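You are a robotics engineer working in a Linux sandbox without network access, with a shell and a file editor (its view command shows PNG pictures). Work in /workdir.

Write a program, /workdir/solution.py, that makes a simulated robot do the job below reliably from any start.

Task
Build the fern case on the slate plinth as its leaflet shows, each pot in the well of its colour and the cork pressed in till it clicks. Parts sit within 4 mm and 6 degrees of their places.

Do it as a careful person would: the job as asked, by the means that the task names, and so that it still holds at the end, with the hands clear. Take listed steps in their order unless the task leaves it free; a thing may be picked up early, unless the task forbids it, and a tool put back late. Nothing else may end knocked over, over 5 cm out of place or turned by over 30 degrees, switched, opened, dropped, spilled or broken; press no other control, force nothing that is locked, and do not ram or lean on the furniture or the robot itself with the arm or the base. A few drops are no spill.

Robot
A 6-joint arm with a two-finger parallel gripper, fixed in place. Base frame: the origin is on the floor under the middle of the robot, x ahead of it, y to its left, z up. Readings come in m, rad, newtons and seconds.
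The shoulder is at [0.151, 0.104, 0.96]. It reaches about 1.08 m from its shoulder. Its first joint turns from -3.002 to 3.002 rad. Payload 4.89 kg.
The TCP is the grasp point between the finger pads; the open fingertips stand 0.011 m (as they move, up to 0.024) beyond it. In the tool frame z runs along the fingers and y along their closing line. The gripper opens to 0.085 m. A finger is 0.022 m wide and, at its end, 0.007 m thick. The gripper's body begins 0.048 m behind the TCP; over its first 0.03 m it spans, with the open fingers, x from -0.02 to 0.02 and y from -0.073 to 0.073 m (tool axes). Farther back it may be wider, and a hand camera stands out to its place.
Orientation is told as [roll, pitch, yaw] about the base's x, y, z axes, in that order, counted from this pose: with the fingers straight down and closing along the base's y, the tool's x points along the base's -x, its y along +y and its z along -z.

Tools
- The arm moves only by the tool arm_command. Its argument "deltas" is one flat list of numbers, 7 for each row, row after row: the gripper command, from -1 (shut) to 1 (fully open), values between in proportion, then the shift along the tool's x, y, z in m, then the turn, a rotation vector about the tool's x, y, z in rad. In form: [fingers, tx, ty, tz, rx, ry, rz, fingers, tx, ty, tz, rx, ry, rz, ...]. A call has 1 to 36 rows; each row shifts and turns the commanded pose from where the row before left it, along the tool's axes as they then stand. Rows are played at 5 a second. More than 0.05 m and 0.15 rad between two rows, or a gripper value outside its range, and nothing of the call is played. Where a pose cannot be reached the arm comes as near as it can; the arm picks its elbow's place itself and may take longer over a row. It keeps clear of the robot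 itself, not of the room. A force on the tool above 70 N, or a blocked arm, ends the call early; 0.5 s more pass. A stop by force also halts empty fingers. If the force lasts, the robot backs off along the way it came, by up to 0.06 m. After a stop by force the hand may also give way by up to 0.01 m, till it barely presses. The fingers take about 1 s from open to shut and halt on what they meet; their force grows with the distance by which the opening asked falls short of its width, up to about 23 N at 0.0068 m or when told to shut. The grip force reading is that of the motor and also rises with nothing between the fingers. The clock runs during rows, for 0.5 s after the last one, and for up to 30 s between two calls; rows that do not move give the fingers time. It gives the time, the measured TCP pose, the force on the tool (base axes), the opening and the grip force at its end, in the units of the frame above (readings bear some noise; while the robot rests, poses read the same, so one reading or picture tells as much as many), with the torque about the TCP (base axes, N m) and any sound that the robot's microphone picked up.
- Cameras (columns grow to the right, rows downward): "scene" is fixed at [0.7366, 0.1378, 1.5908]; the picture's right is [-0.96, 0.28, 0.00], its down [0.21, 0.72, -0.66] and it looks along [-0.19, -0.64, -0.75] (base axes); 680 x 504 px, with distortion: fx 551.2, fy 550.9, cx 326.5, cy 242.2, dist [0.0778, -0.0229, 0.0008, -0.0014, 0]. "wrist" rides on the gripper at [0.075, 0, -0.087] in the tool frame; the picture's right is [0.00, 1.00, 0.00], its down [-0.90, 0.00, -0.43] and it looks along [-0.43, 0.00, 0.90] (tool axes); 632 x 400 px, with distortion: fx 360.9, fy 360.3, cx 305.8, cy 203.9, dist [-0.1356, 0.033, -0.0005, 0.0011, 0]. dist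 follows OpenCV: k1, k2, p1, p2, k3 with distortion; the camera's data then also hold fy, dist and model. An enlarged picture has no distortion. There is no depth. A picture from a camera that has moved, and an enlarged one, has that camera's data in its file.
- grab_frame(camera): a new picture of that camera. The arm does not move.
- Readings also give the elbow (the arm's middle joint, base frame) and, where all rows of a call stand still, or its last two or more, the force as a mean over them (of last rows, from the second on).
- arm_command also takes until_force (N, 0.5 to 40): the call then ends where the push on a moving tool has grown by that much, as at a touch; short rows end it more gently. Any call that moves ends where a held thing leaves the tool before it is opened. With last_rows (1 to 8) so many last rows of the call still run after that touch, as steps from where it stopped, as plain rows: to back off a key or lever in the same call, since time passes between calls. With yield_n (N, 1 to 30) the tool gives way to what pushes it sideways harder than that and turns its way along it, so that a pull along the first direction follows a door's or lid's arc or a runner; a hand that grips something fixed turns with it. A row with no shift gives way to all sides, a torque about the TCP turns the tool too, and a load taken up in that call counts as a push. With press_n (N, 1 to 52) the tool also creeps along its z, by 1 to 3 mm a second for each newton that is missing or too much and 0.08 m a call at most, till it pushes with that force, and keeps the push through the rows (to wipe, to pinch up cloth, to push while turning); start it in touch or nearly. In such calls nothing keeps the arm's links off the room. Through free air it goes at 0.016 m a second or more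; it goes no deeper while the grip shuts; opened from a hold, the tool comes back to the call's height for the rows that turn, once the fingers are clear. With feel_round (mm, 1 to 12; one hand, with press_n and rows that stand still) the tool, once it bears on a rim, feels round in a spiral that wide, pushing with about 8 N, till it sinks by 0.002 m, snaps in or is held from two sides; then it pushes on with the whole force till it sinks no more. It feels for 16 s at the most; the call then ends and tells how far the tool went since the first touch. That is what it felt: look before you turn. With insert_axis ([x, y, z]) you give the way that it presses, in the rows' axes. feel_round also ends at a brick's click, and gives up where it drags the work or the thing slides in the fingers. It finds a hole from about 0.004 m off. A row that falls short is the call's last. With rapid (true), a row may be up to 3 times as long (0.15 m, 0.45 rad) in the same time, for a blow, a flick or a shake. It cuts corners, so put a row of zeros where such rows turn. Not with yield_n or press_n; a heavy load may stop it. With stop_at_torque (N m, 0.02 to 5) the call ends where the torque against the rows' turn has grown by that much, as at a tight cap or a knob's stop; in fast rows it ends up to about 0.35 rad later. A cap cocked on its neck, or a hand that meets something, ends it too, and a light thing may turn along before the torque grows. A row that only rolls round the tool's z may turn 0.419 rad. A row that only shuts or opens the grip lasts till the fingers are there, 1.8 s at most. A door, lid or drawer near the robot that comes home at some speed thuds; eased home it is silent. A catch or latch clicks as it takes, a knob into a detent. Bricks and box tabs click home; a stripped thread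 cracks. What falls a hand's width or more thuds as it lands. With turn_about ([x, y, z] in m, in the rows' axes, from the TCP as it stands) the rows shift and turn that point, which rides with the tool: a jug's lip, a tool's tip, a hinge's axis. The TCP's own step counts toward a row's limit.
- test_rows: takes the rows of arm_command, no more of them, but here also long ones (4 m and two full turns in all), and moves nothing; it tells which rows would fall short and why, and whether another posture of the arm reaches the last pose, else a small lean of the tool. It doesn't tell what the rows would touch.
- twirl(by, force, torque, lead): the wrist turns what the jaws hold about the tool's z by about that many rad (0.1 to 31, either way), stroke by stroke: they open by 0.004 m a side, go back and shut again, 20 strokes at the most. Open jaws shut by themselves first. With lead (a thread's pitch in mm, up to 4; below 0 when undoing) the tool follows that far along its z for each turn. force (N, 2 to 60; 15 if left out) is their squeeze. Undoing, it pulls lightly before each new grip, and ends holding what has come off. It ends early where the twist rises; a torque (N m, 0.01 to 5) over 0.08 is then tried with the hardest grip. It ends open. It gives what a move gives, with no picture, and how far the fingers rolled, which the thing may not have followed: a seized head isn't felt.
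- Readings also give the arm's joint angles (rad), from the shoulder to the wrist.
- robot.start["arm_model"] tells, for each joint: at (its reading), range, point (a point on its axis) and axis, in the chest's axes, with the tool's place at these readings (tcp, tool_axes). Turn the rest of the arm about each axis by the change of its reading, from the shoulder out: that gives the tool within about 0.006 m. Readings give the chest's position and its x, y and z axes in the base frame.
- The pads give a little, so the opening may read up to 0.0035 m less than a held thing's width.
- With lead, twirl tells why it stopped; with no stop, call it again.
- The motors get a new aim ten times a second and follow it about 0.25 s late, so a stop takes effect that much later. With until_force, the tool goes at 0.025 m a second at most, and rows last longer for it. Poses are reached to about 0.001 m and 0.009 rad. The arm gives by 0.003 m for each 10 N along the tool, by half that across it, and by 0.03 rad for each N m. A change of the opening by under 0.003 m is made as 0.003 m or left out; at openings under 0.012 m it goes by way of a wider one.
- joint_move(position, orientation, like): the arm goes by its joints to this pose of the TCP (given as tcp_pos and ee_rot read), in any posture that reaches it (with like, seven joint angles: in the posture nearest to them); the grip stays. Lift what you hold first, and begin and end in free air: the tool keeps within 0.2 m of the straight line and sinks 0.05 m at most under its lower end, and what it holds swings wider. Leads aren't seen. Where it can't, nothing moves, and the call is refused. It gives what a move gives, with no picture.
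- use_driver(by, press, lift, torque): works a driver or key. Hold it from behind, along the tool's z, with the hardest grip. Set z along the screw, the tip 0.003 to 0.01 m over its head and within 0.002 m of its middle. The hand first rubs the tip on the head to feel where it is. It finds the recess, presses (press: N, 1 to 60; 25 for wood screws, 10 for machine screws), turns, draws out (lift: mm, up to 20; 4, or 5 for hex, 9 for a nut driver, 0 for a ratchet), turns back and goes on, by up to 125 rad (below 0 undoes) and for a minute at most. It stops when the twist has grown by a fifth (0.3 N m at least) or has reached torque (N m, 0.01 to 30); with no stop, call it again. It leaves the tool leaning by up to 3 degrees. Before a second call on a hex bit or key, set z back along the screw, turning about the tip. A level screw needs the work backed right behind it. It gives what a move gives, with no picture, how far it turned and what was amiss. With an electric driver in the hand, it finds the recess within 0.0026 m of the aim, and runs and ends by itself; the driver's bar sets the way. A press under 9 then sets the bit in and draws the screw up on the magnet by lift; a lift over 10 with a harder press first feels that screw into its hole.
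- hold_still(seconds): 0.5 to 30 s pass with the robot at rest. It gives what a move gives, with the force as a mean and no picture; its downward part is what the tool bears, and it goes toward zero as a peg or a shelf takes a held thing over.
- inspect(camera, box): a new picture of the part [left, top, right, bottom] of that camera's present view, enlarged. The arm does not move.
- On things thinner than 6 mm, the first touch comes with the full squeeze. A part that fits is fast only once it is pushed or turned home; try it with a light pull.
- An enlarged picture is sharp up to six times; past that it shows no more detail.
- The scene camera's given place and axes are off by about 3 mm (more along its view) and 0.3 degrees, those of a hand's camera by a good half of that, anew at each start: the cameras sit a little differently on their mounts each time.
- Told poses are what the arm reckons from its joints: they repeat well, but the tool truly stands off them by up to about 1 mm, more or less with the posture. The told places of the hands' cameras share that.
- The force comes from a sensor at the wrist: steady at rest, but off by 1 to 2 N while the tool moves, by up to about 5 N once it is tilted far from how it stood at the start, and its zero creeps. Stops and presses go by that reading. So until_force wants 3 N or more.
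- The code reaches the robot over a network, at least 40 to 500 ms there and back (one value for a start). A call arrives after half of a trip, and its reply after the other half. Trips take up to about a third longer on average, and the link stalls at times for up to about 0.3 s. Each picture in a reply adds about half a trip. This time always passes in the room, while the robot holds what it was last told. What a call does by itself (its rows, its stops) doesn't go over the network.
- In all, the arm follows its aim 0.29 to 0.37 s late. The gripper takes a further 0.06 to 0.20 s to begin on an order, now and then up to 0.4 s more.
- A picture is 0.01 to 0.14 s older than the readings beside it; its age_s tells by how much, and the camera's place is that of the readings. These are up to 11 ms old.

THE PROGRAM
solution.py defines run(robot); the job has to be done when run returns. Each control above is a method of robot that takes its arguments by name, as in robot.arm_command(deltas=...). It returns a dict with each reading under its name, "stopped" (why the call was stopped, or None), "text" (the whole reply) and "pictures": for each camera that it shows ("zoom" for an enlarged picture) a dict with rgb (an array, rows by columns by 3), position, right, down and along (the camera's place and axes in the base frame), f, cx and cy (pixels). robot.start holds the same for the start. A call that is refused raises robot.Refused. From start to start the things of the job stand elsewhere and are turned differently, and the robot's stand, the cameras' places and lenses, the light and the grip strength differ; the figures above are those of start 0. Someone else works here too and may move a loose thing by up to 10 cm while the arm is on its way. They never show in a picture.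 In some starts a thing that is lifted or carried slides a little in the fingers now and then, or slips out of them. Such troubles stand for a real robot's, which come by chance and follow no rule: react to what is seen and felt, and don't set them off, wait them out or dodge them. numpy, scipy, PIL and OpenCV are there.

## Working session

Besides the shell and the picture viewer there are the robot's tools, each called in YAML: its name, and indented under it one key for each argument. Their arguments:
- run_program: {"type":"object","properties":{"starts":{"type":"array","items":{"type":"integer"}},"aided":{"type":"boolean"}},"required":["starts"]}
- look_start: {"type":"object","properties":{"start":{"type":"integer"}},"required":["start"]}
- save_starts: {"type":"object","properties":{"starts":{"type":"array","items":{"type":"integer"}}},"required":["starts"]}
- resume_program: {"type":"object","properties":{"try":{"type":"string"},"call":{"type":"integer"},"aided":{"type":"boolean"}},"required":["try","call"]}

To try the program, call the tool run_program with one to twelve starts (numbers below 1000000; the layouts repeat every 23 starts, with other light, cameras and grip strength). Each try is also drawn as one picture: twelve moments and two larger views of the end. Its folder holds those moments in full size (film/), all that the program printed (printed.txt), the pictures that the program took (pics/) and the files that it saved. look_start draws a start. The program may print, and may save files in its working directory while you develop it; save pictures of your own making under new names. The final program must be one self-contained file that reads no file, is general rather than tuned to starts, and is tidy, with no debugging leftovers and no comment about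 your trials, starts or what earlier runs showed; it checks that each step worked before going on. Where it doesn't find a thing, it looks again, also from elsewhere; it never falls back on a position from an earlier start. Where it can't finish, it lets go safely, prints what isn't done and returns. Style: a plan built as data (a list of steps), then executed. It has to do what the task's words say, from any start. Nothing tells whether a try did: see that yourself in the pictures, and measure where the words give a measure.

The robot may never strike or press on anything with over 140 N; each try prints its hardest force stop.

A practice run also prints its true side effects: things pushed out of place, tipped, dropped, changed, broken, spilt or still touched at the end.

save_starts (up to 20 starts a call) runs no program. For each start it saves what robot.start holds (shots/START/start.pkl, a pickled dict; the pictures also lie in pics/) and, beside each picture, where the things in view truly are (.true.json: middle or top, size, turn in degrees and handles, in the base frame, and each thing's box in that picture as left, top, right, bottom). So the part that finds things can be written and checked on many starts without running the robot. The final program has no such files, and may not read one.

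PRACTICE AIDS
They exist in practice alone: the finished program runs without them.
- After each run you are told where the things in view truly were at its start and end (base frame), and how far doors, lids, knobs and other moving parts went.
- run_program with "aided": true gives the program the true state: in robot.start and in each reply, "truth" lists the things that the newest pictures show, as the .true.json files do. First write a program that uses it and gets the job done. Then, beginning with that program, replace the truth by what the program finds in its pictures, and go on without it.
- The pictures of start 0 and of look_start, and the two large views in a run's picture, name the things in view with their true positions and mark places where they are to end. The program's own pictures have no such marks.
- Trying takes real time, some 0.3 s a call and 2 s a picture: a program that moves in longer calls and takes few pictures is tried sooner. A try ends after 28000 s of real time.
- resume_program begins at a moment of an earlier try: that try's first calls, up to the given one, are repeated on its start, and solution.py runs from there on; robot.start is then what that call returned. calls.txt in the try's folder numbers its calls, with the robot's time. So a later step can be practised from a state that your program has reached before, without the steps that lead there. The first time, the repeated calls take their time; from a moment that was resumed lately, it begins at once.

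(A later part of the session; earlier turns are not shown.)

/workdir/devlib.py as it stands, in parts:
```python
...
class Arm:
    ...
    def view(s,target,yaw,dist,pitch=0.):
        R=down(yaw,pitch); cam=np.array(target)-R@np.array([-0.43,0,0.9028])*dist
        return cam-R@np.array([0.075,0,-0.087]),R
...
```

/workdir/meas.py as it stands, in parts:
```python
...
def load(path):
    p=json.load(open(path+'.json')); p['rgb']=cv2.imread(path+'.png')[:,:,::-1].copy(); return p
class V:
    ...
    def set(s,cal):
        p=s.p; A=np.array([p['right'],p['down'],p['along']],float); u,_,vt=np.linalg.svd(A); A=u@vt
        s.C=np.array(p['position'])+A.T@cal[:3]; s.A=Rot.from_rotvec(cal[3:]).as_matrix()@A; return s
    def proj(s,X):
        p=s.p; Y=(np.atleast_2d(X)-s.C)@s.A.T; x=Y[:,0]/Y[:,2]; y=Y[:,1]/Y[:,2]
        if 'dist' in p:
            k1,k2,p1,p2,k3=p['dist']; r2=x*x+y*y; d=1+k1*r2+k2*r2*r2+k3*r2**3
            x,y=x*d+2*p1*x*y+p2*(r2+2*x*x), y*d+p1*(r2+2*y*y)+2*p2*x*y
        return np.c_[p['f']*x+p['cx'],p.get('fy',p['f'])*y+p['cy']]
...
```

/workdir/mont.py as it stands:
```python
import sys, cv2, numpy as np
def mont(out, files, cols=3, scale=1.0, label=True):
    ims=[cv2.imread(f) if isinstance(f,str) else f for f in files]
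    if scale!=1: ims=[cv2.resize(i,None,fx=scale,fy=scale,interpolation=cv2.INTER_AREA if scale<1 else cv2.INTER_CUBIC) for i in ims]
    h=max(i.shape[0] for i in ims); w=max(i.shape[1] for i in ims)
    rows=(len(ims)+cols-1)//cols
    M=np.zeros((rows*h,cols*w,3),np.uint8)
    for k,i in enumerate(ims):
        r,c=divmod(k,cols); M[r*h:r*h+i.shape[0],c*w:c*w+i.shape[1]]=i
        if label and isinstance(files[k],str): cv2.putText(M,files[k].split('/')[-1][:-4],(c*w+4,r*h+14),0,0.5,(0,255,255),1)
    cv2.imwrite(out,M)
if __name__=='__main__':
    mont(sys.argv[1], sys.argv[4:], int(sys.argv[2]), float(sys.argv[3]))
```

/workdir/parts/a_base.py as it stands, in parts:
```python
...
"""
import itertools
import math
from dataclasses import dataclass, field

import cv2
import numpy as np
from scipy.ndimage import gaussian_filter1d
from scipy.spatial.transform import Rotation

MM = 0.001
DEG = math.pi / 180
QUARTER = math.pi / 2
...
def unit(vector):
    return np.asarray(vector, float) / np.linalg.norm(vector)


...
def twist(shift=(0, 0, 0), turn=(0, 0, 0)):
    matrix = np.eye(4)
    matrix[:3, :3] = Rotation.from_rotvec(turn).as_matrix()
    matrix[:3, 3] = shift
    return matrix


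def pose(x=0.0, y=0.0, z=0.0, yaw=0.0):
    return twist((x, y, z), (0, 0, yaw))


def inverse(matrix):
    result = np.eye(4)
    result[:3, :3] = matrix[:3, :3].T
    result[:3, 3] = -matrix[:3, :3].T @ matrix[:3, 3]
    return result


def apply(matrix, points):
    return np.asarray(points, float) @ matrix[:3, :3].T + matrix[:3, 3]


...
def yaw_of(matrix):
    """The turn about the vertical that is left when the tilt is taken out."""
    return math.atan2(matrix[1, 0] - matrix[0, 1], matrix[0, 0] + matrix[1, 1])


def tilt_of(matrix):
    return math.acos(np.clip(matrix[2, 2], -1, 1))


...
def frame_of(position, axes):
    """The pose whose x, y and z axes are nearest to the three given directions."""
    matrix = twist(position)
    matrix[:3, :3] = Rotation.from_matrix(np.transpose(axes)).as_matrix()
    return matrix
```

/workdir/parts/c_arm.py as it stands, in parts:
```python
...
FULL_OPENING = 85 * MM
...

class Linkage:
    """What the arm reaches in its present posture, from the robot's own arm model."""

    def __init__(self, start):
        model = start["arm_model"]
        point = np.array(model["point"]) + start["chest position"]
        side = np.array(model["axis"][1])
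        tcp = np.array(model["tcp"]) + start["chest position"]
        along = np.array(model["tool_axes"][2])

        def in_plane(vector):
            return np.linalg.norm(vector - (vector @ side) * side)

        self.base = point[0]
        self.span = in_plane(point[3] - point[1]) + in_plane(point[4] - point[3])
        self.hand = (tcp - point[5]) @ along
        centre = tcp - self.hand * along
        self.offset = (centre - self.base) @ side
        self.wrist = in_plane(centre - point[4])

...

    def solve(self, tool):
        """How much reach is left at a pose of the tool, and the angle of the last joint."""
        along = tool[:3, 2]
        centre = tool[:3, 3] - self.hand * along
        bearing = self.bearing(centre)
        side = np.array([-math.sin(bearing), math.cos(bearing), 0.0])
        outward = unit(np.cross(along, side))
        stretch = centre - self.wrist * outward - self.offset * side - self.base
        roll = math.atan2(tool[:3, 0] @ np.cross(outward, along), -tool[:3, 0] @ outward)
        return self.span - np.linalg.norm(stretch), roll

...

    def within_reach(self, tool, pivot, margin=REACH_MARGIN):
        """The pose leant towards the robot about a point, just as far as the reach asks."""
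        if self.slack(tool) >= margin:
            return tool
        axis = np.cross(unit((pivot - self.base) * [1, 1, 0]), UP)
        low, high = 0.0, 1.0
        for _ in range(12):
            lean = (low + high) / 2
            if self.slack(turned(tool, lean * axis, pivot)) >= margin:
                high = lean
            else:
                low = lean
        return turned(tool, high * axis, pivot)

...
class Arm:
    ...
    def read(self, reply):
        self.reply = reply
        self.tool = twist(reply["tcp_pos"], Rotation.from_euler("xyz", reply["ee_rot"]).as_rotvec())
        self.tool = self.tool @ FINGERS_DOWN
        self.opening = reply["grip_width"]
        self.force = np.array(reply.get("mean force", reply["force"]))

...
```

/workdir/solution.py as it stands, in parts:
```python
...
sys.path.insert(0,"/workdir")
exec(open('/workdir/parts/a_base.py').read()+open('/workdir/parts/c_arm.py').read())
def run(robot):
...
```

View /workdir/tmp/top.png

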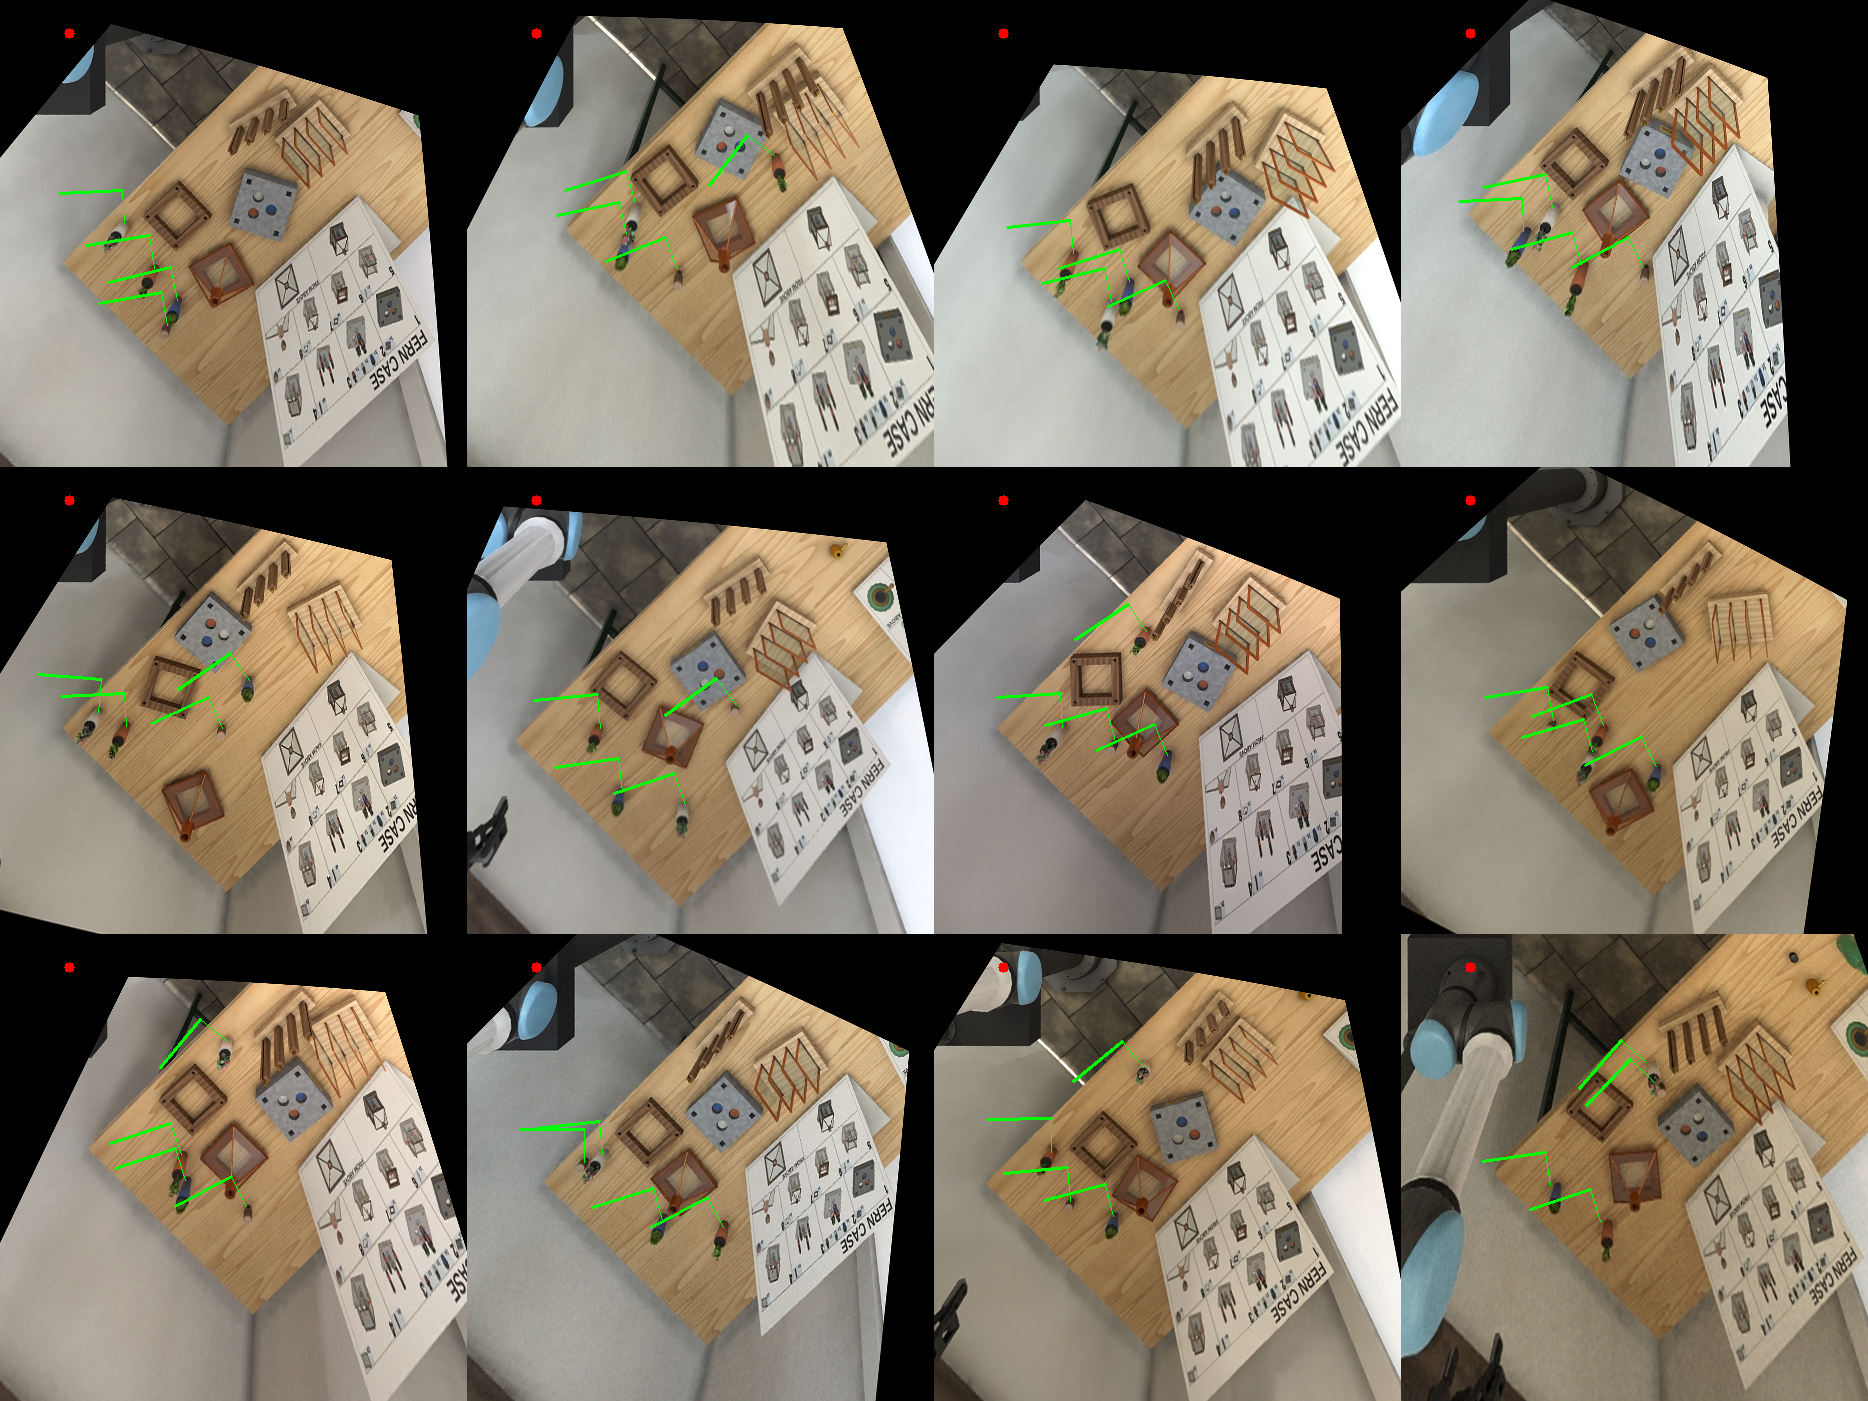

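```bash
cd /workdir; python3 - <<'E'
import json,glob
for s in (0,2,5,11):
    t=json.load(open(glob.glob(f'shots/{s}/pics/*scene.true.json')[0] if glob.glob(f'shots/{s}/pics/*scene.true.json') else glob.glob(f'shots/{s}/*scene*.true.json')[0]))
    t=t if isinstance(t,list) else t.get('things',t)
    for x in t:
        if not any(k in x['name'] for k in ('pot','post','pane','cork','roof','frame')) or 'holder' in x['name'] or 'rack' in x['name']: print(s,x)
E
python3 - <<'E'
import pickle,numpy as np,sys
sys.path.insert(0,'/workdir')
from meas import *
d=pickle.load(open('/workdir/runs/007_start5/survey.pkl','rb'))
cv2.imwrite('/workdir/tmp/a.png',cv2.resize(d['data'][3][1]['rgb'][:,:,::-1],None,fx=2,fy=2,interpolation=cv2.INTER_CUBIC))
E
```

```text
0 {'name': 'slate plinth', 'centre': [0.641, -0.497, 0.755], 'size': [0.16, 0.16, 0.031], 'yaw': 73.0, 'tilt': 0, 'foot_top_z': [0.74, 0.771], 'box': [231, 247, 323, 324]}
0 {'name': 'post holder', 'centre': [0.641, -0.233, 0.753], 'size': [0.2, 0.056, 0.026], 'yaw': -148.0, 'tilt': 0, 'foot_top_z': [0.74, 0.766], 'box': [260, 361, 372, 477]}
2 {'name': 'slate plinth', 'centre': [0.723, -0.487, 0.755], 'size': [0.16, 0.16, 0.031], 'yaw': 57.0, 'tilt': 0, 'foot_top_z': [0.74, 0.771], 'box': [185, 253, 318, 351]}
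5 {'name': 'slate plinth', 'centre': [0.578, -0.498, 0.755], 'size': [0.16, 0.16, 0.031], 'yaw': -144.0, 'tilt': 0, 'foot_top_z': [0.74, 0.771], 'box': [246, 249, 354, 344]}
5 {'name': 'post holder', 'centre': [0.66, -0.245, 0.753], 'size': [0.2, 0.056, 0.026], 'yaw': -145.0, 'tilt': 0, 'foot_top_z': [0.74, 0.766], 'box': [209, 375, 285, 458]}
11 {'name': 'slate plinth', 'centre': [0.712, -0.447, 0.755], 'size': [0.16, 0.16, 0.031], 'yaw': 41.0, 'tilt': 0, 'foot_top_z': [0.74, 0.771], 'box': [214, 221, 301, 286]}
11 {'name': 'post holder', 'centre': [0.705, -0.132, 0.753], 'size': [0.2, 0.056, 0.026], 'yaw': -152.0, 'tilt': 0, 'foot_top_z': [0.74, 0.766], 'box': [205, 321, 296, 375]}
```

View /workdir/tmp/a.png

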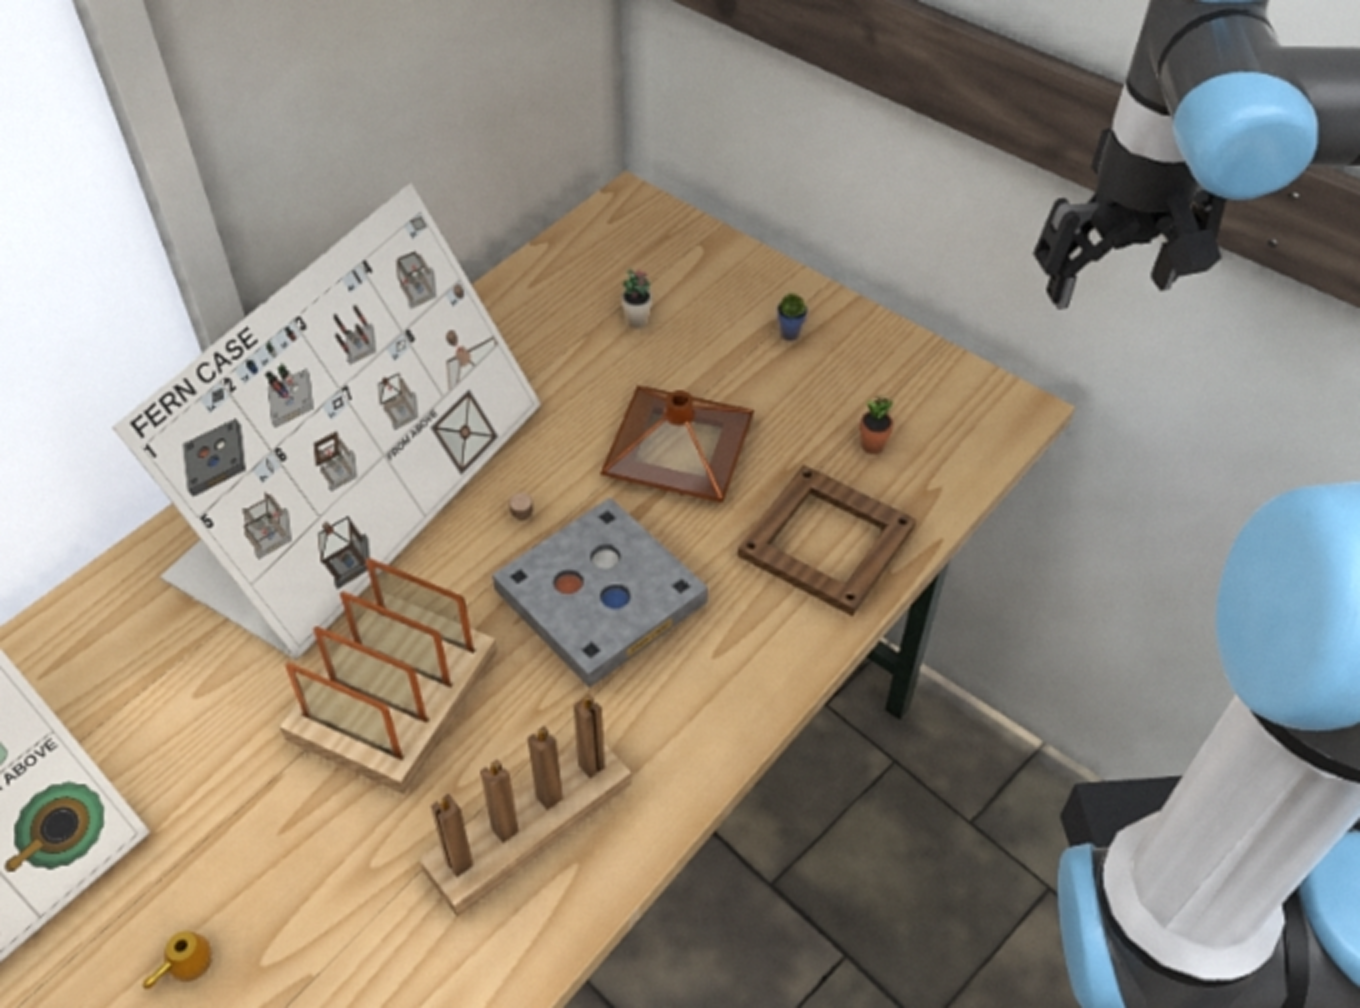

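```bash
cd /workdir; python3 - <<'E'
import pickle,numpy as np,sys
from meas import *
d=pickle.load(open('/workdir/runs/007_start5/survey.pkl','rb'))
p=d['data'][3][1]; v=V(p)
uv=np.array([(297,655),(540,407),(411,184),(115,428)])/2-0.25
def pts(x):
    cx,cy,yaw,w,l,a=x
    R=Rot.from_euler('z',yaw).as_matrix()
    return np.array([[-w/2,0,0],[w/2,0,0],[w/2,l*np.sin(a),l*np.cos(a)],[-w/2,l*np.sin(a),l*np.cos(a)]])@R.T+[cx,cy,0.742]
s=least_squares(lambda x:(v.proj(pts(x))-uv).ravel(),[0.75,-0.6,-2.2,0.4,0.3,0.5]); print(s.x,np.degrees(s.x[[2,5]]),s.fun)
# wall foot on the floor, table end
def onz(u,w,z):
    K=np.array([[p['f'],0,p['cx']],[0,p['fy'],p['cy']],[0,0,1]]); x,y=cv2.undistortPoints(np.array([[[u/2,w/2]]],float),K,p['dist'])[0,0]
    dd=v.A.T@[x,y,1]; return v.C+dd*(z-v.C[2])/dd[2]
a,b=onz(628,172,.74),onz(1073,408,.74); n=np.cross(b-a,[0,0,1]); n/=np.linalg.norm(n)
print(a,b,n,a@n,[onz(*q,0)@n for q in ((925,672),(1090,778))], np.linalg.norm(a-b))
def onw(u,w,off):
    q=onz(u,w,0.74)-v.C; return v.C+q*(off-v.C@n)/(q@n)
print(onw(1000,155,a@n),onw(1000,62,a@n))
E
grep -l -i leaflet runs/00*/printed.txt | head; python3 - <<'E'
import pickle
d=pickle.load(open('/workdir/runs/007_start5/survey.pkl','rb'))
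print(set(t['name'] for t in d['truth']))
E
```

```text
[ 0.75512634 -0.61538136 -2.24225494  0.41891611  0.29966086  0.52620397] [-128.47174468   30.14926674] [-0.07717116  0.82295959 -0.10071317 -0.72827451 -0.01042637  0.65131393
  0.15464329 -0.73255328]
[ 0.48317321 -1.21284241  0.74      ] [-0.00446376 -0.71693628  0.74      ] [ 0.71302659  0.70113699 -0.        ] -0.5058533268033055 [np.float64(-0.5470879081026871), np.float64(-0.5499035163956943)] 0.6954945831848297
[ 0.11001202 -0.8333533   1.02484027] [ 0.12663863 -0.85026185  1.12796143]
{'vent cork', 'post holder', 'corner post', 'nerve plant pot', 'oak frame', 'glazed roof', 'fern pot', 'slate plinth', 'clear pane', 'moss pot'}
```

```bash
cd /workdir; python3 - <<'E'
s=open('parts/a_base.py').read()
s=s.replace('''import itertools
import math
from dataclasses import dataclass, field

import cv2
import numpy as np
from scipy.ndimage import gaussian_filter1d
from scipy.spatial.transform import Rotation
''','''import functools
import itertools
import math
from dataclasses import dataclass

import cv2
import numpy as np
from scipy.spatial import ConvexHull
from scipy.spatial.transform import Rotation
''')
s=s.rstrip('\n')+'''


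def pointing(position, direction):
    """A pose whose z axis runs along a direction."""
    z = unit(direction)
    x = unit(np.cross(np.eye(3)[np.argmin(np.abs(z))], z))
    matrix = np.eye(4)
    matrix[:3] = np.transpose([x, np.cross(z, x), z, position])
    return matrix


'''
open('parts/a_base.py','w').write(s)
E
cat > parts/b_shapes.py <<'E'
# ------------------------------------------------- shapes (their measures are millimetres)

class Solid:
    """A convex body, given by its corners."""

    def __init__(self, corners):
        self.corners = np.array(corners, float) * MM
        self.hull = ConvexHull(self.corners)
        self.planes = np.unique(self.hull.equations.round(7), axis=0)

    def heights(self, points):
        return points @ self.planes[:, :3].T + self.planes[:, 3]

    def distance(self, points):
        return self.heights(points).max(axis=-1)

    def hides(self, points, eye, margin):
        """Whether each line of sight passes through the body, grown by a margin."""
        start = self.heights(points) - margin
        slope = self.heights(eye) - margin - start
        slope[slope == 0] = 1e-12
        crossing = -start / slope
        return np.where(slope < 0, crossing, 0).max(axis=1) < np.where(slope > 0, crossing, 1).min(axis=1)

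    def skin(self, spacing):
        """Points all over the surface, about one to each cell of a grid."""
        points = [self.corners]
        for triangle in self.corners[self.hull.simplices]:
            count = math.ceil(np.ptp(triangle, axis=0).max() / spacing * 2)
            a, b = np.triu_indices(count + 1)
            points.append(np.c_[a, b - a, count - b] @ triangle / count)
        points = np.vstack(points)
        return points[np.unique(np.round(points / spacing), axis=0, return_index=True)[1]]


def block(x, y, z):
    """A box; a single number stands for the range from minus to plus that number."""
    return Solid(list(itertools.product(*[(-side, side) if np.isscalar(side) else side for side in (x, y, z)])))


def circle(radius, z, centre=(0, 0), count=24):
    angles = np.arange(count) * 2 * math.pi / count
    return np.c_[centre[0] + radius * np.cos(angles), centre[1] + radius * np.sin(angles), np.full(count, z)]


def square(half, z, centre=(0, 0)):
    return np.array([(centre[0] + half * x, centre[1] + half * y, z) for x, y in CORNERS])


def drum(low_radius, low, high_radius, high):
    return Solid(np.vstack([circle(low_radius, low, count=12), circle(high_radius, high, count=12)]))


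def bars(outer, inner, z):
    """The four sides of a square ring."""
    return [solid for side in ((inner, outer), (-outer, -inner))
            for solid in (block(side, outer, z), block(outer, side, z))]


def line(a, b):
    """Samples of an edge, each a point and its direction."""
    a, b = np.array(a, float), np.array(b, float)
    count = max(2, round(math.sqrt(np.linalg.norm(b - a)) * 1.5))
    shares = (np.arange(count)[:, None] + 1) / (count + 1)
    return np.c_[(a + shares * (b - a)) * MM, np.tile(unit(b - a), (count, 1))]


def loop(corners):
    return np.vstack([line(a, b) for a, b in zip(corners, np.roll(corners, -1, axis=0))])


def ring(radius, z, centre=(0, 0)):
    count = round(9 * math.sqrt(radius))
    return np.c_[circle(radius, z, centre, count) * MM, circle(1, 0, count=count) @ pose(yaw=QUARTER)[:3, :3].T]


def uprights(corners, low, high):
    return np.vstack([line((x, y, low), (x, y, high)) for x, y, *_ in corners])


def prism(half, low, high):
    return np.vstack([loop(square(half, low)), loop(square(half, high)), uprights(square(half, 0), low, high)])


class Shape:
    """A thing as the cameras see it and as the hand has to avoid it; z is 0 at its foot.

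    Solids hide what lies behind them and glass doesn't. Drums are round bodies, whose
    outline depends on the point of view. A turn by the period leaves the shape the same.
    """

    def __init__(self, solids=(), edges=(), drums=(), glass=(), period=0.0, spacing=6 * MM):
        self.solids = [*solids, *(drum(*measures) for measures in drums)]
        self.fixed_edges, self.drums, self.period = list(edges), drums, period
        self.cloud = np.vstack([solid.skin(spacing) for solid in (*self.solids, *glass)])
        self.low, self.high = self.cloud.min(axis=0), self.cloud.max(axis=0)
        self.middle = (self.low + self.high) / 2

    def edges(self, eye):
        """The samples of the edges that the shape itself doesn't hide from an eye."""
        edges = list(self.fixed_edges)
        for low_radius, low, high_radius, high in self.drums:
            radius = low_radius + (high_radius - low_radius) * (eye[2] / MM - low) / (high - low)
            cosine = radius * MM / max(math.hypot(*eye[:2]), MM)
            if abs(cosine) < 0.9:
                for angle in math.atan2(eye[1], eye[0]) + np.array([-1, 1]) * math.acos(cosine):
                    way = np.array([math.cos(angle), math.sin(angle)])
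                    edges.append(line((*low_radius * way, low), (*high_radius * way, high)))
        edges = np.vstack(edges)
        for solid in self.solids:
            edges = edges[~solid.hides(edges[:, :3], eye, -0.15 * MM)]
        return edges


CORNERS = ((-1, -1), (1, -1), (1, 1), (-1, 1))
SOCKETS = [(60 * x, 60 * y) for x, y in CORNERS]
WELLS = [(0, -25), (-25, 21), (25, 21)]
PLINTH_TOP, WELL_DEPTH, TENON, POST_BODY, PIN = 30.5, 10, 17.5, 111, 12
POST_TOP = TENON + POST_BODY
FRAME_THICKNESS, SPIGOT, ROOF_TOP, SHANK, CORK_TOP, POT_TOP, PANE_TOP = 16, 6, 80, 8.5, 25.5, 42, 110
STAND_TOP, STAND_FLOOR = 26, 8

PLINTH = Shape(
    [block(80, 80, (0, PLINTH_TOP))],
    [loop(square(80, PLINTH_TOP)), *(loop(square(6.75, PLINTH_TOP, socket)) for socket in SOCKETS)],
    period=2 * math.pi)

POST_SECTION = [(-9, -9), (9, -9), (9, -2.15), (4, -2.15), (4, 2.15), (9, 2.15),
                (9, 9), (2.15, 9), (2.15, 4), (-2.15, 4), (-2.15, 9), (-9, 9)]
POST = Shape(
    [block(9, 9, (TENON, POST_TOP)), block(6.5, 6.5, (0, TENON))],
    [loop([(x, y, POST_TOP) for x, y in POST_SECTION]), uprights(POST_SECTION, TENON, POST_TOP),
     loop(square(9, TENON)), loop(square(6.5, 0)), uprights(square(6.5, 0), 0, TENON),
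     ring(1.5, POST_TOP + PIN)],
    drums=[(3.5, POST_TOP, 1.5, POST_TOP + PIN)], period=2 * math.pi)

PANE_OUTLINE = [(-52, 0), (52, 0), (55, 3), (55, 107), (52, 110), (-52, 110), (-55, 107), (-55, 3)]
PANE = Shape(
    [block((49, 55), 1.5, (3, 107)), block((-55, -49), 1.5, (3, 107)),
     block(52, 1.5, (0, 6)), block(52, 1.5, (104, 110))],
    [loop([(x, y, z) for x, z in outline]) for y in (-1.5, 1.5)
     for outline in (PANE_OUTLINE, [(-49, 6), (49, 6), (49, 104), (-49, 104)])],
    glass=[block(49, 1.5, (6, 104))], period=math.pi)

FRAME = Shape(
    bars(70.8, 47.5, (0, FRAME_THICKNESS)),
    [prism(70.8, 0, FRAME_THICKNESS), loop(square(49, FRAME_THICKNESS)), loop(square(47.5, 0)),
     *(ring(5.75, FRAME_THICKNESS, socket) for socket in SOCKETS)],
    period=QUARTER)

ROOF = Shape(
    bars(72, 45, (SPIGOT, SPIGOT + 3)),
    [loop(square(72, SPIGOT)), loop(square(72, SPIGOT + 3)), ring(15, ROOF_TOP), ring(9.1, ROOF_TOP)],
    drums=[(15, ROOF_TOP - 20, 15, ROOF_TOP)],
    glass=[Solid([*square(72, SPIGOT + 3), *square(14, ROOF_TOP - 20)]), block(47, 47, (0, SPIGOT))],
    period=QUARTER)

CORK = Shape(
    edges=[ring(12, CORK_TOP), ring(13, CORK_TOP - 1), ring(13, SHANK), ring(7.8, 0)],
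    drums=[(13, SHANK, 13, CORK_TOP - 1), (7.8, 0, 7.8, SHANK)], spacing=4 * MM)


def potted(plant_top):
    return Shape(
        [drum(8, POT_TOP, 17, POT_TOP + 10), drum(17, POT_TOP + 10, 14, plant_top)],
        [ring(18.5, POT_TOP), ring(16.15, POT_TOP), ring(18.5, POT_TOP - 11), ring(14.25, 0)],
        drums=[(18.5, POT_TOP - 11, 18.5, POT_TOP), (14.25, 0, 17, POT_TOP - 11)], spacing=5 * MM)


TALL_POT, LOW_POT = potted(76), potted(58)
POST_STAND = Shape([block(28, 28, (0, STAND_TOP))])
PANE_STAND = Shape([block(68, 22, (0, STAND_TOP))])
LEAFLET_CORNERS = [(-210, 0, 2), (210, 0, 2), (210, 150, 261), (-210, 150, 261)]
LEAFLET = Shape([Solid([*LEAFLET_CORNERS, *np.add(LEAFLET_CORNERS, (0, 4, -2))])], [loop(LEAFLET_CORNERS)],
                period=2 * math.pi, spacing=12 * MM)


E
python3 - <<'E'
s=open('/workdir/parts/c_arm.py').read()
s=s.replace('''class Linkage:''','''def fingertip(opening):
    """How far the fingertips stand beyond the TCP."""
    return 11 * MM + math.sqrt(0.0571 ** 2 - (0.0375 - (FULL_OPENING - opening) / 2) ** 2) - 0.043


@functools.lru_cache(maxsize=None)
def finger_solids(millimetres):
    """The pads, then the rest of the fingers, in the tool's frame at an opening."""
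    inner, tip = millimetres / 2, fingertip(millimetres * MM) / MM
    outlines = [
        [(11, inner, tip), (11, inner + 7, tip), (11, inner + 14, tip - 8), (11, inner + 14, tip - 38),
         (11, inner, tip - 38)],
        [(13, inner + 14, tip - 20), (19.5, inner + 32, tip - 40), (19.5, inner + 32, tip - 55),
         (19.5, inner + 2, tip - 55), (19.5, inner + 2, tip - 38)],
        [(19.5, inner + 32, tip - 50), (19.5, inner + 2, tip - 50), (19.5, 0, -72), (19.5, 0, -100),
         (19.5, 68, -100), (19.5, 68, -75)]]
    return [Solid([(x * front, y * side, z) for x, y, z in outline for front in (-1, 1)])
            for outline in outlines for side in (-1, 1)]


HAND_BODY = [drum(46, -300, 44, -70), block((-64, -30), 22, (-145, -80)), block((35, 98), 18, (-125, -76))]
WRIST_LINK, SIDE_LINK, FOREARM = drum(46, -60, 46, 100), drum(48, -190, 48, 55), drum(48, -40, 62, 392)


class Linkage:''')
s=s.replace('''        self.span = in_plane(point[3] - point[1]) + in_plane(point[4] - point[3])
''','''        self.upper_arm, self.forearm = in_plane(point[3] - point[1]), in_plane(point[4] - point[3])
''')
old=s[s.index('    def solve(self, tool):'):s.index('    def within_reach')]
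new='''    def joints(self, tool):
        """The wrist's centre, its two axes, and the way from the shoulder to the forearm's end."""
        centre = tool[:3, 3] - self.hand * tool[:3, 2]
        bearing = self.bearing(centre)
        side = np.array([-math.sin(bearing), math.cos(bearing), 0.0])
        outward = unit(np.cross(tool[:3, 2], side))
        return centre, side, outward, centre - self.wrist * outward - self.offset * side - self.base

    def slack(self, tool):
        """How much reach is left at a pose of the tool."""
        return self.upper_arm + self.forearm - np.linalg.norm(self.joints(tool)[3])

    def roll(self, tool):
        """The angle of the last joint."""
        outward = self.joints(tool)[2]
        return math.atan2(tool[:3, 0] @ np.cross(outward, tool[:3, 2]), -tool[:3, 0] @ outward)

    def bodies(self, tool):
        """The hand's body and the arm as far as the elbow, as solids with their poses."""
        centre, side, outward, stretch = self.joints(tool)
        length = np.linalg.norm(stretch)
        cosine = (length ** 2 + self.forearm ** 2 - self.upper_arm ** 2) / (2 * length * self.forearm)
        back = twist(turn=side * math.acos(min(1.0, cosine)))[:3, :3] @ -stretch
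        return [*((solid, tool) for solid in HAND_BODY),
                (WRIST_LINK, pointing(centre, -outward)),
                (SIDE_LINK, pointing(centre - self.wrist * outward, side)),
                (FOREARM, pointing(self.base + stretch, back))]

'''
s=s.replace(old,new)
open('/workdir/parts/c_arm.py','w').write(s)
E
cat > parts/d_vision.py <<'E'
# ------------------------------------------------------------------ pictures and edge fits

EDGE_CONTRAST = 14.0
UPRIGHT = np.array([1, 1, 0, 0, 0, 0.0])


class View:
    """A picture, the camera's pose, and the parts of the robot that stood before it."""

    def __init__(self, picture, place, hiders=()):
        self.image = picture["rgb"].astype(np.float32)
        self.size = np.array(self.image.shape[1::-1])
        self.focal = np.array([picture["f"], picture.get("fy", picture["f"])])
        self.centre = np.array([picture["cx"], picture["cy"]])
        self.distortion = picture.get("dist", np.zeros(5))
        self.place, self.hiders = place, list(hiders)
        self.slopes = {}

    @property
    def eye(self):
        return self.place[:3, 3]

    def pixels(self, local):
        """Where points of the camera's frame fall in the picture."""
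        x, y = np.clip(local[..., :2] / np.maximum(local[..., 2:], MM), -1.5, 1.5).T
        k1, k2, p1, p2, k3 = self.distortion
        r2 = x * x + y * y
        gain = 1 + r2 * (k1 + r2 * (k2 + r2 * k3))
        bent = [x * gain + 2 * p1 * x * y + p2 * (r2 + 2 * x * x), y * gain + p1 * (r2 + 2 * y * y) + 2 * p2 * x * y]
        return np.transpose(bent) * self.focal + self.centre

    def project(self, points):
        return self.pixels(apply(inverse(self.place), points))

    def sees(self, points, hiders=(), margin=1.5 * MM):
        """Which points lie in the picture with nothing before them."""
        pixels = self.project(points)
        seen = np.all((pixels > 4) & (pixels < self.size - 5), axis=1)
        for solid, place in (*self.hiders, *hiders):
            back = inverse(place)
            seen[seen] = ~solid.hides(apply(back, points[seen]), apply(back, self.eye), margin)
        return seen

    def slope(self, blur):
        """The colour gradient, squared as a complex number; a step's size is its contrast."""
        if blur not in self.slopes:
            smooth = cv2.GaussianBlur(self.image, (0, 0), blur) * (1.25 * math.hypot(blur, 0.8))
            across, down = (cv2.Sobel(smooth, cv2.CV_32F, *order, ksize=1) for order in ((1, 0), (0, 1)))
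            self.slopes[blur] = np.dstack([(across ** 2 - down ** 2).sum(axis=2), 2 * (across * down).sum(axis=2)])
        return self.slopes[blur]


def sample(image, pixels):
    """The image's values at a table of pixel positions."""
    return cv2.remap(image, pixels.astype(np.float32), None, cv2.INTER_LINEAR, borderMode=cv2.BORDER_CONSTANT)


class Trace:
    """The edges of a shape that one view can see, to be matched with those in its picture."""

    def __init__(self, view, shape, place, hiders=()):
        edges = shape.edges(apply(inverse(place), view.eye))
        edges = edges[view.sees(apply(place, edges[:, :3]), hiders)]
        local = inverse(view.place) @ place
        self.view, self.scale = view, view.focal[0] / max(apply(local, shape.middle)[2], 0.05)
        ahead = view.pixels(apply(local, edges[:, :3] + MM * edges[:, 3:])) - view.pixels(apply(local, edges[:, :3]))
        length = np.linalg.norm(ahead, axis=1)
        long_enough = length > 0.12 * MM * self.scale
        self.points = edges[long_enough, :3]
        self.along = ahead[long_enough] / length[long_enough, None]
        self.normal = self.along[:, ::-1] * [-1, 1]
        x, y = self.normal.T
        self.doubled = np.c_[x * x - y * y, 2 * x * y].astype(np.float32)

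    def pixels(self, local):
        return self.view.pixels(apply(local, self.points))

    def agreement(self, pixels, width):
        """For each table row of positions, how many samples lie on an edge that runs their way."""
        slope = sample(self.view.slope(float(np.clip(round(width * self.scale), 1, 4))), pixels)
        size = np.hypot(slope[..., 0], slope[..., 1])
        along = slope[..., 0] * self.doubled[:, 0] + slope[..., 1] * self.doubled[:, 1]
        return (np.maximum(along, 0) ** 2 / (size + 1e-3) / (size + EDGE_CONTRAST ** 2)).sum(axis=1)

    def match(self, pixels, reach):
        """The offset of the picture's likeliest edge along each sample's normal, and its weight."""
        reach = max(reach * self.scale, 1.2)
        offsets = np.arange(-round(4 * reach), round(4 * reach) + 1) * 0.5
        across = pixels[:, None] + offsets[:, None] * self.normal[:, None]
        slope = sum(sample(self.view.slope(1.0), across + step * self.along[:, None]) for step in (-2, 0, 2)) / 3
        strength = np.sqrt(np.maximum(np.einsum("nok,nk->no", slope, self.doubled), 0))
        before, here, after = strength[:, :-2], strength[:, 1:-1], strength[:, 2:]
        worth = here * (here >= before) * (here > after) * np.exp(-0.5 * (offsets[1:-1] / reach) ** 2)
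        best = np.arange(len(pixels)), worth.argmax(axis=1)
        bend = np.minimum(before[best] - 2 * here[best] + after[best], -1e-6)
        offset = offsets[1:-1][best[1]] + np.clip(0.25 * (before[best] - after[best]) / bend, -0.25, 0.25)
        return offset, (worth[best] > 0) * here[best] ** 2 / (here[best] ** 2 + EDGE_CONTRAST ** 2)


class Alignment:
    """Seeks the unknowns that lay traces on the edges in their pictures.

    placings(unknowns) gives each trace's pose in its camera's frame; spread tells how far from
    zero each unknown is likely to be.
    """

    def __init__(self, traces, placings, spread):
        self.traces, self.placings, self.spread = traces, placings, np.array(spread, float)
        self.free = np.flatnonzero(self.spread)
        self.unknowns = np.zeros(len(spread))
        self.used = [index for index, trace in enumerate(traces) if len(trace.points)]
        self.count = sum(len(trace.points) for trace in traces)

    def pixels(self, unknowns):
        placings = self.placings(unknowns)
        return [self.traces[index].pixels(placings[index]) for index in self.used]

    def linearised(self):
        """Each trace with its pixels, and how they move when a free unknown grows by its spread."""
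        pixels = self.pixels(self.unknowns)
        moved = [self.pixels(self.unknowns + 0.01 * step) for step in np.diag(self.spread)[self.free]]
        return [(self.traces[index], pixels[k], np.array([(step[k] - pixels[k]) / 0.01 for step in moved]))
                for k, index in enumerate(self.used)]

    def search(self):
        """Tries many values at random, then fewer and fewer around the best."""
        chance = np.random.default_rng(0)
        terms = self.linearised()
        best = np.zeros((1, len(self.free)))
        for scatter, count, width in ((1.0, 3000, 0.7 * MM), (0.25, 50, 0.5 * MM), (0.08, 25, 0.3 * MM)):
            trials = best + scatter * chance.normal(size=(count, *best.shape))
            trials = np.vstack([best, trials.reshape(-1, len(self.free))])
            score = sum(trace.agreement(pixels + np.tensordot(trials, slopes, 1), width)
                        for trace, pixels, slopes in terms) / self.count
            best = trials[np.argsort(0.004 * (trials ** 2).sum(axis=1) - score)[:30]]
        self.unknowns[self.free] += best[0] * self.spread[self.free]

    def refine(self, reaches=(0.8 * MM, 0.5 * MM, 0.3 * MM, 0.3 * MM)):
        """Robust least squares on the distances to the matched edges."""
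        for reach in reaches:
            rows, offsets, weights, limits = [], [], [], []
            for trace, pixels, slopes in self.linearised():
                offset, weight = trace.match(pixels, reach)
                rows.append(np.einsum("knc,nc->nk", slopes, trace.normal))
                offsets.append(offset)
                weights.append(weight / (1 + (0.2 * MM * trace.scale) ** 2))
                limits.append(np.full(len(offset), max(0.5 * reach * trace.scale, 0.6)))
            rows, offsets, weights, limits = (np.concatenate(part) for part in (rows, offsets, weights, limits))
            now, step = self.unknowns[self.free] / self.spread[self.free], np.zeros(len(self.free))
            for _ in range(4):
                weighted = rows.T * (weights / (1 + ((offsets - rows @ step) / limits) ** 2))
                step = np.linalg.solve(weighted @ rows + np.eye(len(step)), weighted @ offsets - now)
            self.unknowns[self.free] += step * self.spread[self.free]

    def support(self):
        """The share of the samples that lie on an edge."""
        pixels = self.pixels(self.unknowns)
        return sum(self.traces[index].agreement(pixels[k][None], 0.3 * MM)[0]
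                   for k, index in enumerate(self.used)) / self.count


@dataclass
class Fit:
    place: np.ndarray
    support: float
    count: int


def fit(shape, guess, views, spread, hiders=(), pivot=None):
    """The shape's pose that suits the pictures best.

    spread holds the likely shifts and turns from the guess along the axes of pivot, a pose
    that lies in the shape's middle unless it is given.
    """
    pivot = guess @ twist(shape.middle) if pivot is None else pivot
    offset, cameras = inverse(pivot) @ guess, [inverse(view.place) for view in views]

    def moved(unknowns):
        return pivot @ twist(unknowns[:3], unknowns[3:]) @ offset

    unknowns = np.zeros(6)
    for rough in (True, False):
        traces = [Trace(view, shape, moved(unknowns), hiders) for view in views]
        alignment = Alignment(traces, lambda values: cameras @ moved(values), spread)
        if alignment.count < 12:
            return Fit(guess, 0.0, alignment.count)
        alignment.unknowns = unknowns
        if rough:
            alignment.search()
        alignment.refine()
        unknowns = alignment.unknowns
    return Fit(moved(unknowns), alignment.support(), alignment.count)


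E
cat > dv.py <<'E'
# dev helpers on top of the parts
import glob, json, pickle, time, sys
for _f in sorted(glob.glob('/workdir/parts/[a-z]_*.py')): exec(compile(open(_f).read(),_f,'exec'))
from mont import mont
def loadpic(path):
    p=json.load(open(path+'.json')); p['rgb']=cv2.imread(path+'.png')[:,:,::-1].copy(); return p
def told(p): return frame_of(p['position'],[p['right'],p['down'],p['along']])
NOM=frame_of([0.075,0,-0.087],[[0,1,0],[-0.9028,0,-0.43],[-0.43,0,0.9028]])
def overlay(view,items,scale=2,crop=False,hiders=()):
    im=cv2.resize(view.image[:,:,::-1].astype(np.uint8),None,fx=scale,fy=scale,interpolation=cv2.INTER_CUBIC); allp=[]
    for k,(shape,place) in enumerate(items):
        t=Trace(view,shape,place,hiders)
        if not len(t.points): continue
        px=(t.pixels(inverse(view.place)@place)+.5)*scale-.5; allp.append(px)
        for u in px: cv2.circle(im,(int(round(u[0]*8)),int(round(u[1]*8))),8,[(0,255,0),(255,0,255),(255,255,0)][k%3],-1,cv2.LINE_AA,3)
    if crop and allp:
        px=np.vstack(allp); lo=np.maximum(px.min(0)-25,0).astype(int); hi=(px.max(0)+25).astype(int); im=im[lo[1]:hi[1],lo[0]:hi[0]]
    return im
def show(T): return '(%.1f %.1f %.1f | yaw %.2f tilt %.2f)'%(*(T[:3,3]*1000),math.degrees(yaw_of(T)),math.degrees(tilt_of(T)))
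E
cat > tmp/t1.py <<'E'
t0=__import__('time').time()
exec(open('/workdir/dv.py').read()); print('load',time.time()-t0)
cal=np.load('tmp/cal0.npy'); C=twist(cal[:3],-cal[3:])
def V(n,run='004'):
    p=loadpic(f'runs/{run}_start0/pics/{n:03d}_zoom'); T=told(p)@C
    return View(p,T,[(s,told(p)@inverse(NOM)) for s in finger_solids(85)])
D=DEG
tests=[('plinth',PLINTH,pose(.641,-.497,.74,73*D),[7,16]),('frame',FRAME,pose(.385,-.539,.74,-136*D),[80,86]),
('roof',ROOF,pose(.516,-.716,.74,-150*D),[92,99]),('fern',TALL_POT,pose(.314,-.705,.74),[106,112]),('nerve',TALL_POT,pose(.223,-.572,.74),[118,124]),
('moss',LOW_POT,pose(.384,-.801,.74),[130,136]),('cork',CORK,pose(.352,-.875,.74),[141,136]),('post',POST,pose(.662,-.22,.7485,-148*D),[44,56]),('pane',PANE,pose(.736,-.34,.748,-49*D),[68,74])]
ims=[]; rng=np.random.default_rng(1)
for name,sh,T,ns in tests:
    vs=[V(n) for n in ns]
    hid=[(POST_STAND.solids[0],T@pose(z=-.008))] if name=='post' else [(PANE_STAND.solids[0],T@pose(z=-.008))] if name=='pane' else []
    sp=np.array([.003,.003,0,0,0,.05 if sh.period else 0])
    for sub in ([0],[1],[0,1]):
        out=[]
        for k in range(3):
            g=T@twist(*np.split(rng.normal(size=6)*sp,2)); t=time.time()
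            f=fit(sh,g,[vs[i] for i in sub],sp,hid); out.append(show(f.place)+' %.2f'%f.support)
        print(name,sub,*out,f.count,'%.2fs'%(time.time()-t))
    for v in vs:
        im=overlay(v,[(sh,f.place)],2,True,hid); s=min(1,640/im.shape[1],520/im.shape[0]); ims.append(cv2.resize(im,None,fx=s,fy=s,interpolation=cv2.INTER_AREA))
mont('tmp/o.png',ims[:9],3); mont('tmp/o2.png',ims[9:],3)
E
python3 tmp/t1.py
```

```text
load 0.7960858345031738
plinth [0] (641.9 -498.1 740.0 | yaw 72.50 tilt 0.00) 0.95 (641.9 -498.1 740.0 | yaw 72.50 tilt 0.00) 0.95 (641.9 -498.1 740.0 | yaw 72.50 tilt 0.00) 0.95 172 0.03s
plinth [1] (642.0 -497.7 740.0 | yaw 72.56 tilt 0.00) 0.95 (642.0 -497.7 740.0 | yaw 72.56 tilt 0.00) 0.95 (642.0 -497.7 740.0 | yaw 72.56 tilt 0.00) 0.95 172 0.03s
plinth [0, 1] (641.9 -497.9 740.0 | yaw 72.52 tilt 0.00) 0.95 (641.9 -497.9 740.0 | yaw 72.52 tilt 0.00) 0.95 (641.9 -497.9 740.0 | yaw 72.52 tilt 0.00) 0.95 344 0.05s
frame [0] (386.0 -539.2 740.0 | yaw -136.22 tilt 0.00) 0.57 (386.0 -539.2 740.0 | yaw -136.22 tilt 0.00) 0.57 (386.0 -539.2 740.0 | yaw -136.21 tilt 0.00) 0.57 280 0.05s
frame [1] (386.1 -538.9 740.0 | yaw -136.20 tilt 0.00) 0.59 (386.0 -538.9 740.0 | yaw -136.20 tilt 0.00) 0.59 (386.0 -538.9 740.0 | yaw -136.19 tilt 0.00) 0.59 295 0.05s
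frame [0, 1] (386.0 -539.0 740.0 | yaw -136.20 tilt 0.00) 0.57 (386.0 -539.0 740.0 | yaw -136.19 tilt 0.00) 0.57 (386.0 -539.0 740.0 | yaw -136.20 tilt 0.00) 0.57 575 0.10s
roof [0] (516.9 -716.4 740.0 | yaw -150.19 tilt 0.00) 0.80 (516.9 -716.4 740.0 | yaw -150.20 tilt 0.00) 0.80 (516.9 -716.4 740.0 | yaw -150.25 tilt 0.00) 0.80 166 0.03s
roof [1] (516.3 -716.7 740.0 | yaw -150.22 tilt 0.00) 0.76 (516.3 -716.7 740.0 | yaw -150.27 tilt 0.00) 0.76 (516.3 -716.7 740.0 | yaw -150.27 tilt 0.00) 0.76 166 0.03s
roof [0, 1] (516.7 -716.5 740.0 | yaw -150.33 tilt 0.00) 0.77 (516.7 -716.4 740.0 | yaw -150.14 tilt 0.00) 0.77 (516.7 -716.4 740.0 | yaw -150.21 tilt 0.00) 0.77 332 0.05s
fern [0] (314.5 -705.3 740.0 | yaw 0.00 tilt 0.00) 0.52 (314.5 -705.3 740.0 | yaw 0.00 tilt 0.00) 0.52 (314.5 -705.3 740.0 | yaw 0.00 tilt 0.00) 0.52 94 0.02s
fern [1] (314.6 -705.7 740.0 | yaw 0.00 tilt 0.00) 0.72 (314.6 -705.7 740.0 | yaw 0.00 tilt 0.00) 0.72 (314.6 -705.7 740.0 | yaw 0.00 tilt 0.00) 0.71 114 0.02s
fern [0, 1] (314.5 -705.4 740.0 | yaw 0.00 tilt 0.00) 0.62 (314.5 -705.4 740.0 | yaw 0.00 tilt 0.00) 0.62 (314.5 -705.4 740.0 | yaw 0.00 tilt 0.00) 0.62 208 0.03s
nerve [0] (224.3 -572.9 740.0 | yaw 0.00 tilt 0.00) 0.74 (224.3 -572.9 740.0 | yaw 0.00 tilt 0.00) 0.74 (224.3 -572.9 740.0 | yaw 0.00 tilt 0.00) 0.74 94 0.02s
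nerve [1] (224.4 -573.1 740.0 | yaw 0.00 tilt 0.00) 0.76 (224.4 -573.1 740.0 | yaw 0.00 tilt 0.00) 0.76 (224.4 -573.1 740.0 | yaw 0.00 tilt 0.00) 0.76 115 0.02s
nerve [0, 1] (224.3 -572.9 740.0 | yaw 0.00 tilt 0.00) 0.75 (224.3 -572.9 740.0 | yaw 0.00 tilt 0.00) 0.75 (224.3 -572.9 740.0 | yaw 0.00 tilt 0.00) 0.75 209 0.03s
moss [0] (384.7 -802.1 740.0 | yaw 0.00 tilt 0.00) 0.76 (384.7 -802.1 740.0 | yaw 0.00 tilt 0.00) 0.76 (384.7 -802.1 740.0 | yaw 0.00 tilt 0.00) 0.76 94 0.02s
moss [1] (384.7 -802.4 740.0 | yaw 0.00 tilt 0.00) 0.67 (384.7 -802.4 740.0 | yaw 0.00 tilt 0.00) 0.67 (384.7 -802.4 740.0 | yaw 0.00 tilt 0.00) 0.67 114 0.02s
moss [0, 1] (384.7 -802.1 740.0 | yaw 0.00 tilt 0.00) 0.70 (384.7 -802.1 740.0 | yaw 0.00 tilt 0.00) 0.70 (384.7 -802.1 740.0 | yaw 0.00 tilt 0.00) 0.70 208 0.03s
cork [0] (353.4 -874.8 740.0 | yaw 0.00 tilt 0.00) 0.63 (353.4 -874.8 740.0 | yaw 0.00 tilt 0.00) 0.63 (353.4 -874.8 740.0 | yaw 0.00 tilt 0.00) 0.63 92 0.02s
cork [1] (353.3 -875.4 740.0 | yaw 0.00 tilt 0.00) 0.57 (353.3 -875.4 740.0 | yaw 0.00 tilt 0.00) 0.57 (353.3 -875.4 740.0 | yaw 0.00 tilt 0.00) 0.57 108 0.02s
cork [0, 1] (353.4 -874.9 740.0 | yaw 0.00 tilt 0.00) 0.57 (353.4 -874.9 740.0 | yaw 0.00 tilt 0.00) 0.57 (353.4 -874.9 740.0 | yaw 0.00 tilt 0.00) 0.57 200 0.04s
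post [0] (662.5 -220.5 748.5 | yaw -145.93 tilt 0.00) 0.80 (662.9 -220.9 748.5 | yaw -149.44 tilt 0.00) 0.80 (662.8 -221.4 748.5 | yaw -152.04 tilt 0.00) 0.80 60 0.02s
post [1] (662.4 -220.8 748.5 | yaw -147.51 tilt 0.00) 0.75 (662.4 -220.8 748.5 | yaw -147.25 tilt 0.00) 0.75 (662.4 -220.8 748.5 | yaw -147.41 tilt 0.00) 0.75 141 0.02s
post [0, 1] (662.4 -220.8 748.5 | yaw -147.11 tilt 0.00) 0.77 (662.4 -220.8 748.5 | yaw -147.17 tilt 0.00) 0.77 (662.4 -220.8 748.5 | yaw -147.18 tilt 0.00) 0.77 201 0.04s
pane [0] (737.4 -340.3 748.0 | yaw -48.76 tilt 0.00) 0.79 (736.8 -339.6 748.0 | yaw -48.47 tilt 0.00) 0.77 (737.0 -339.9 748.0 | yaw -48.55 tilt 0.00) 0.81 135 0.03s
pane [1] (736.8 -340.2 748.0 | yaw -48.61 tilt 0.00) 0.68 (736.8 -340.2 748.0 | yaw -48.60 tilt 0.00) 0.68 (736.8 -340.2 748.0 | yaw -48.61 tilt 0.00) 0.68 134 0.02s
pane [0, 1] (736.9 -339.9 748.0 | yaw -48.68 tilt 0.00) 0.74 (736.8 -339.9 748.0 | yaw -48.66 tilt 0.00) 0.74 (736.8 -339.8 748.0 | yaw -48.66 tilt 0.00) 0.74 269 0.04s
```

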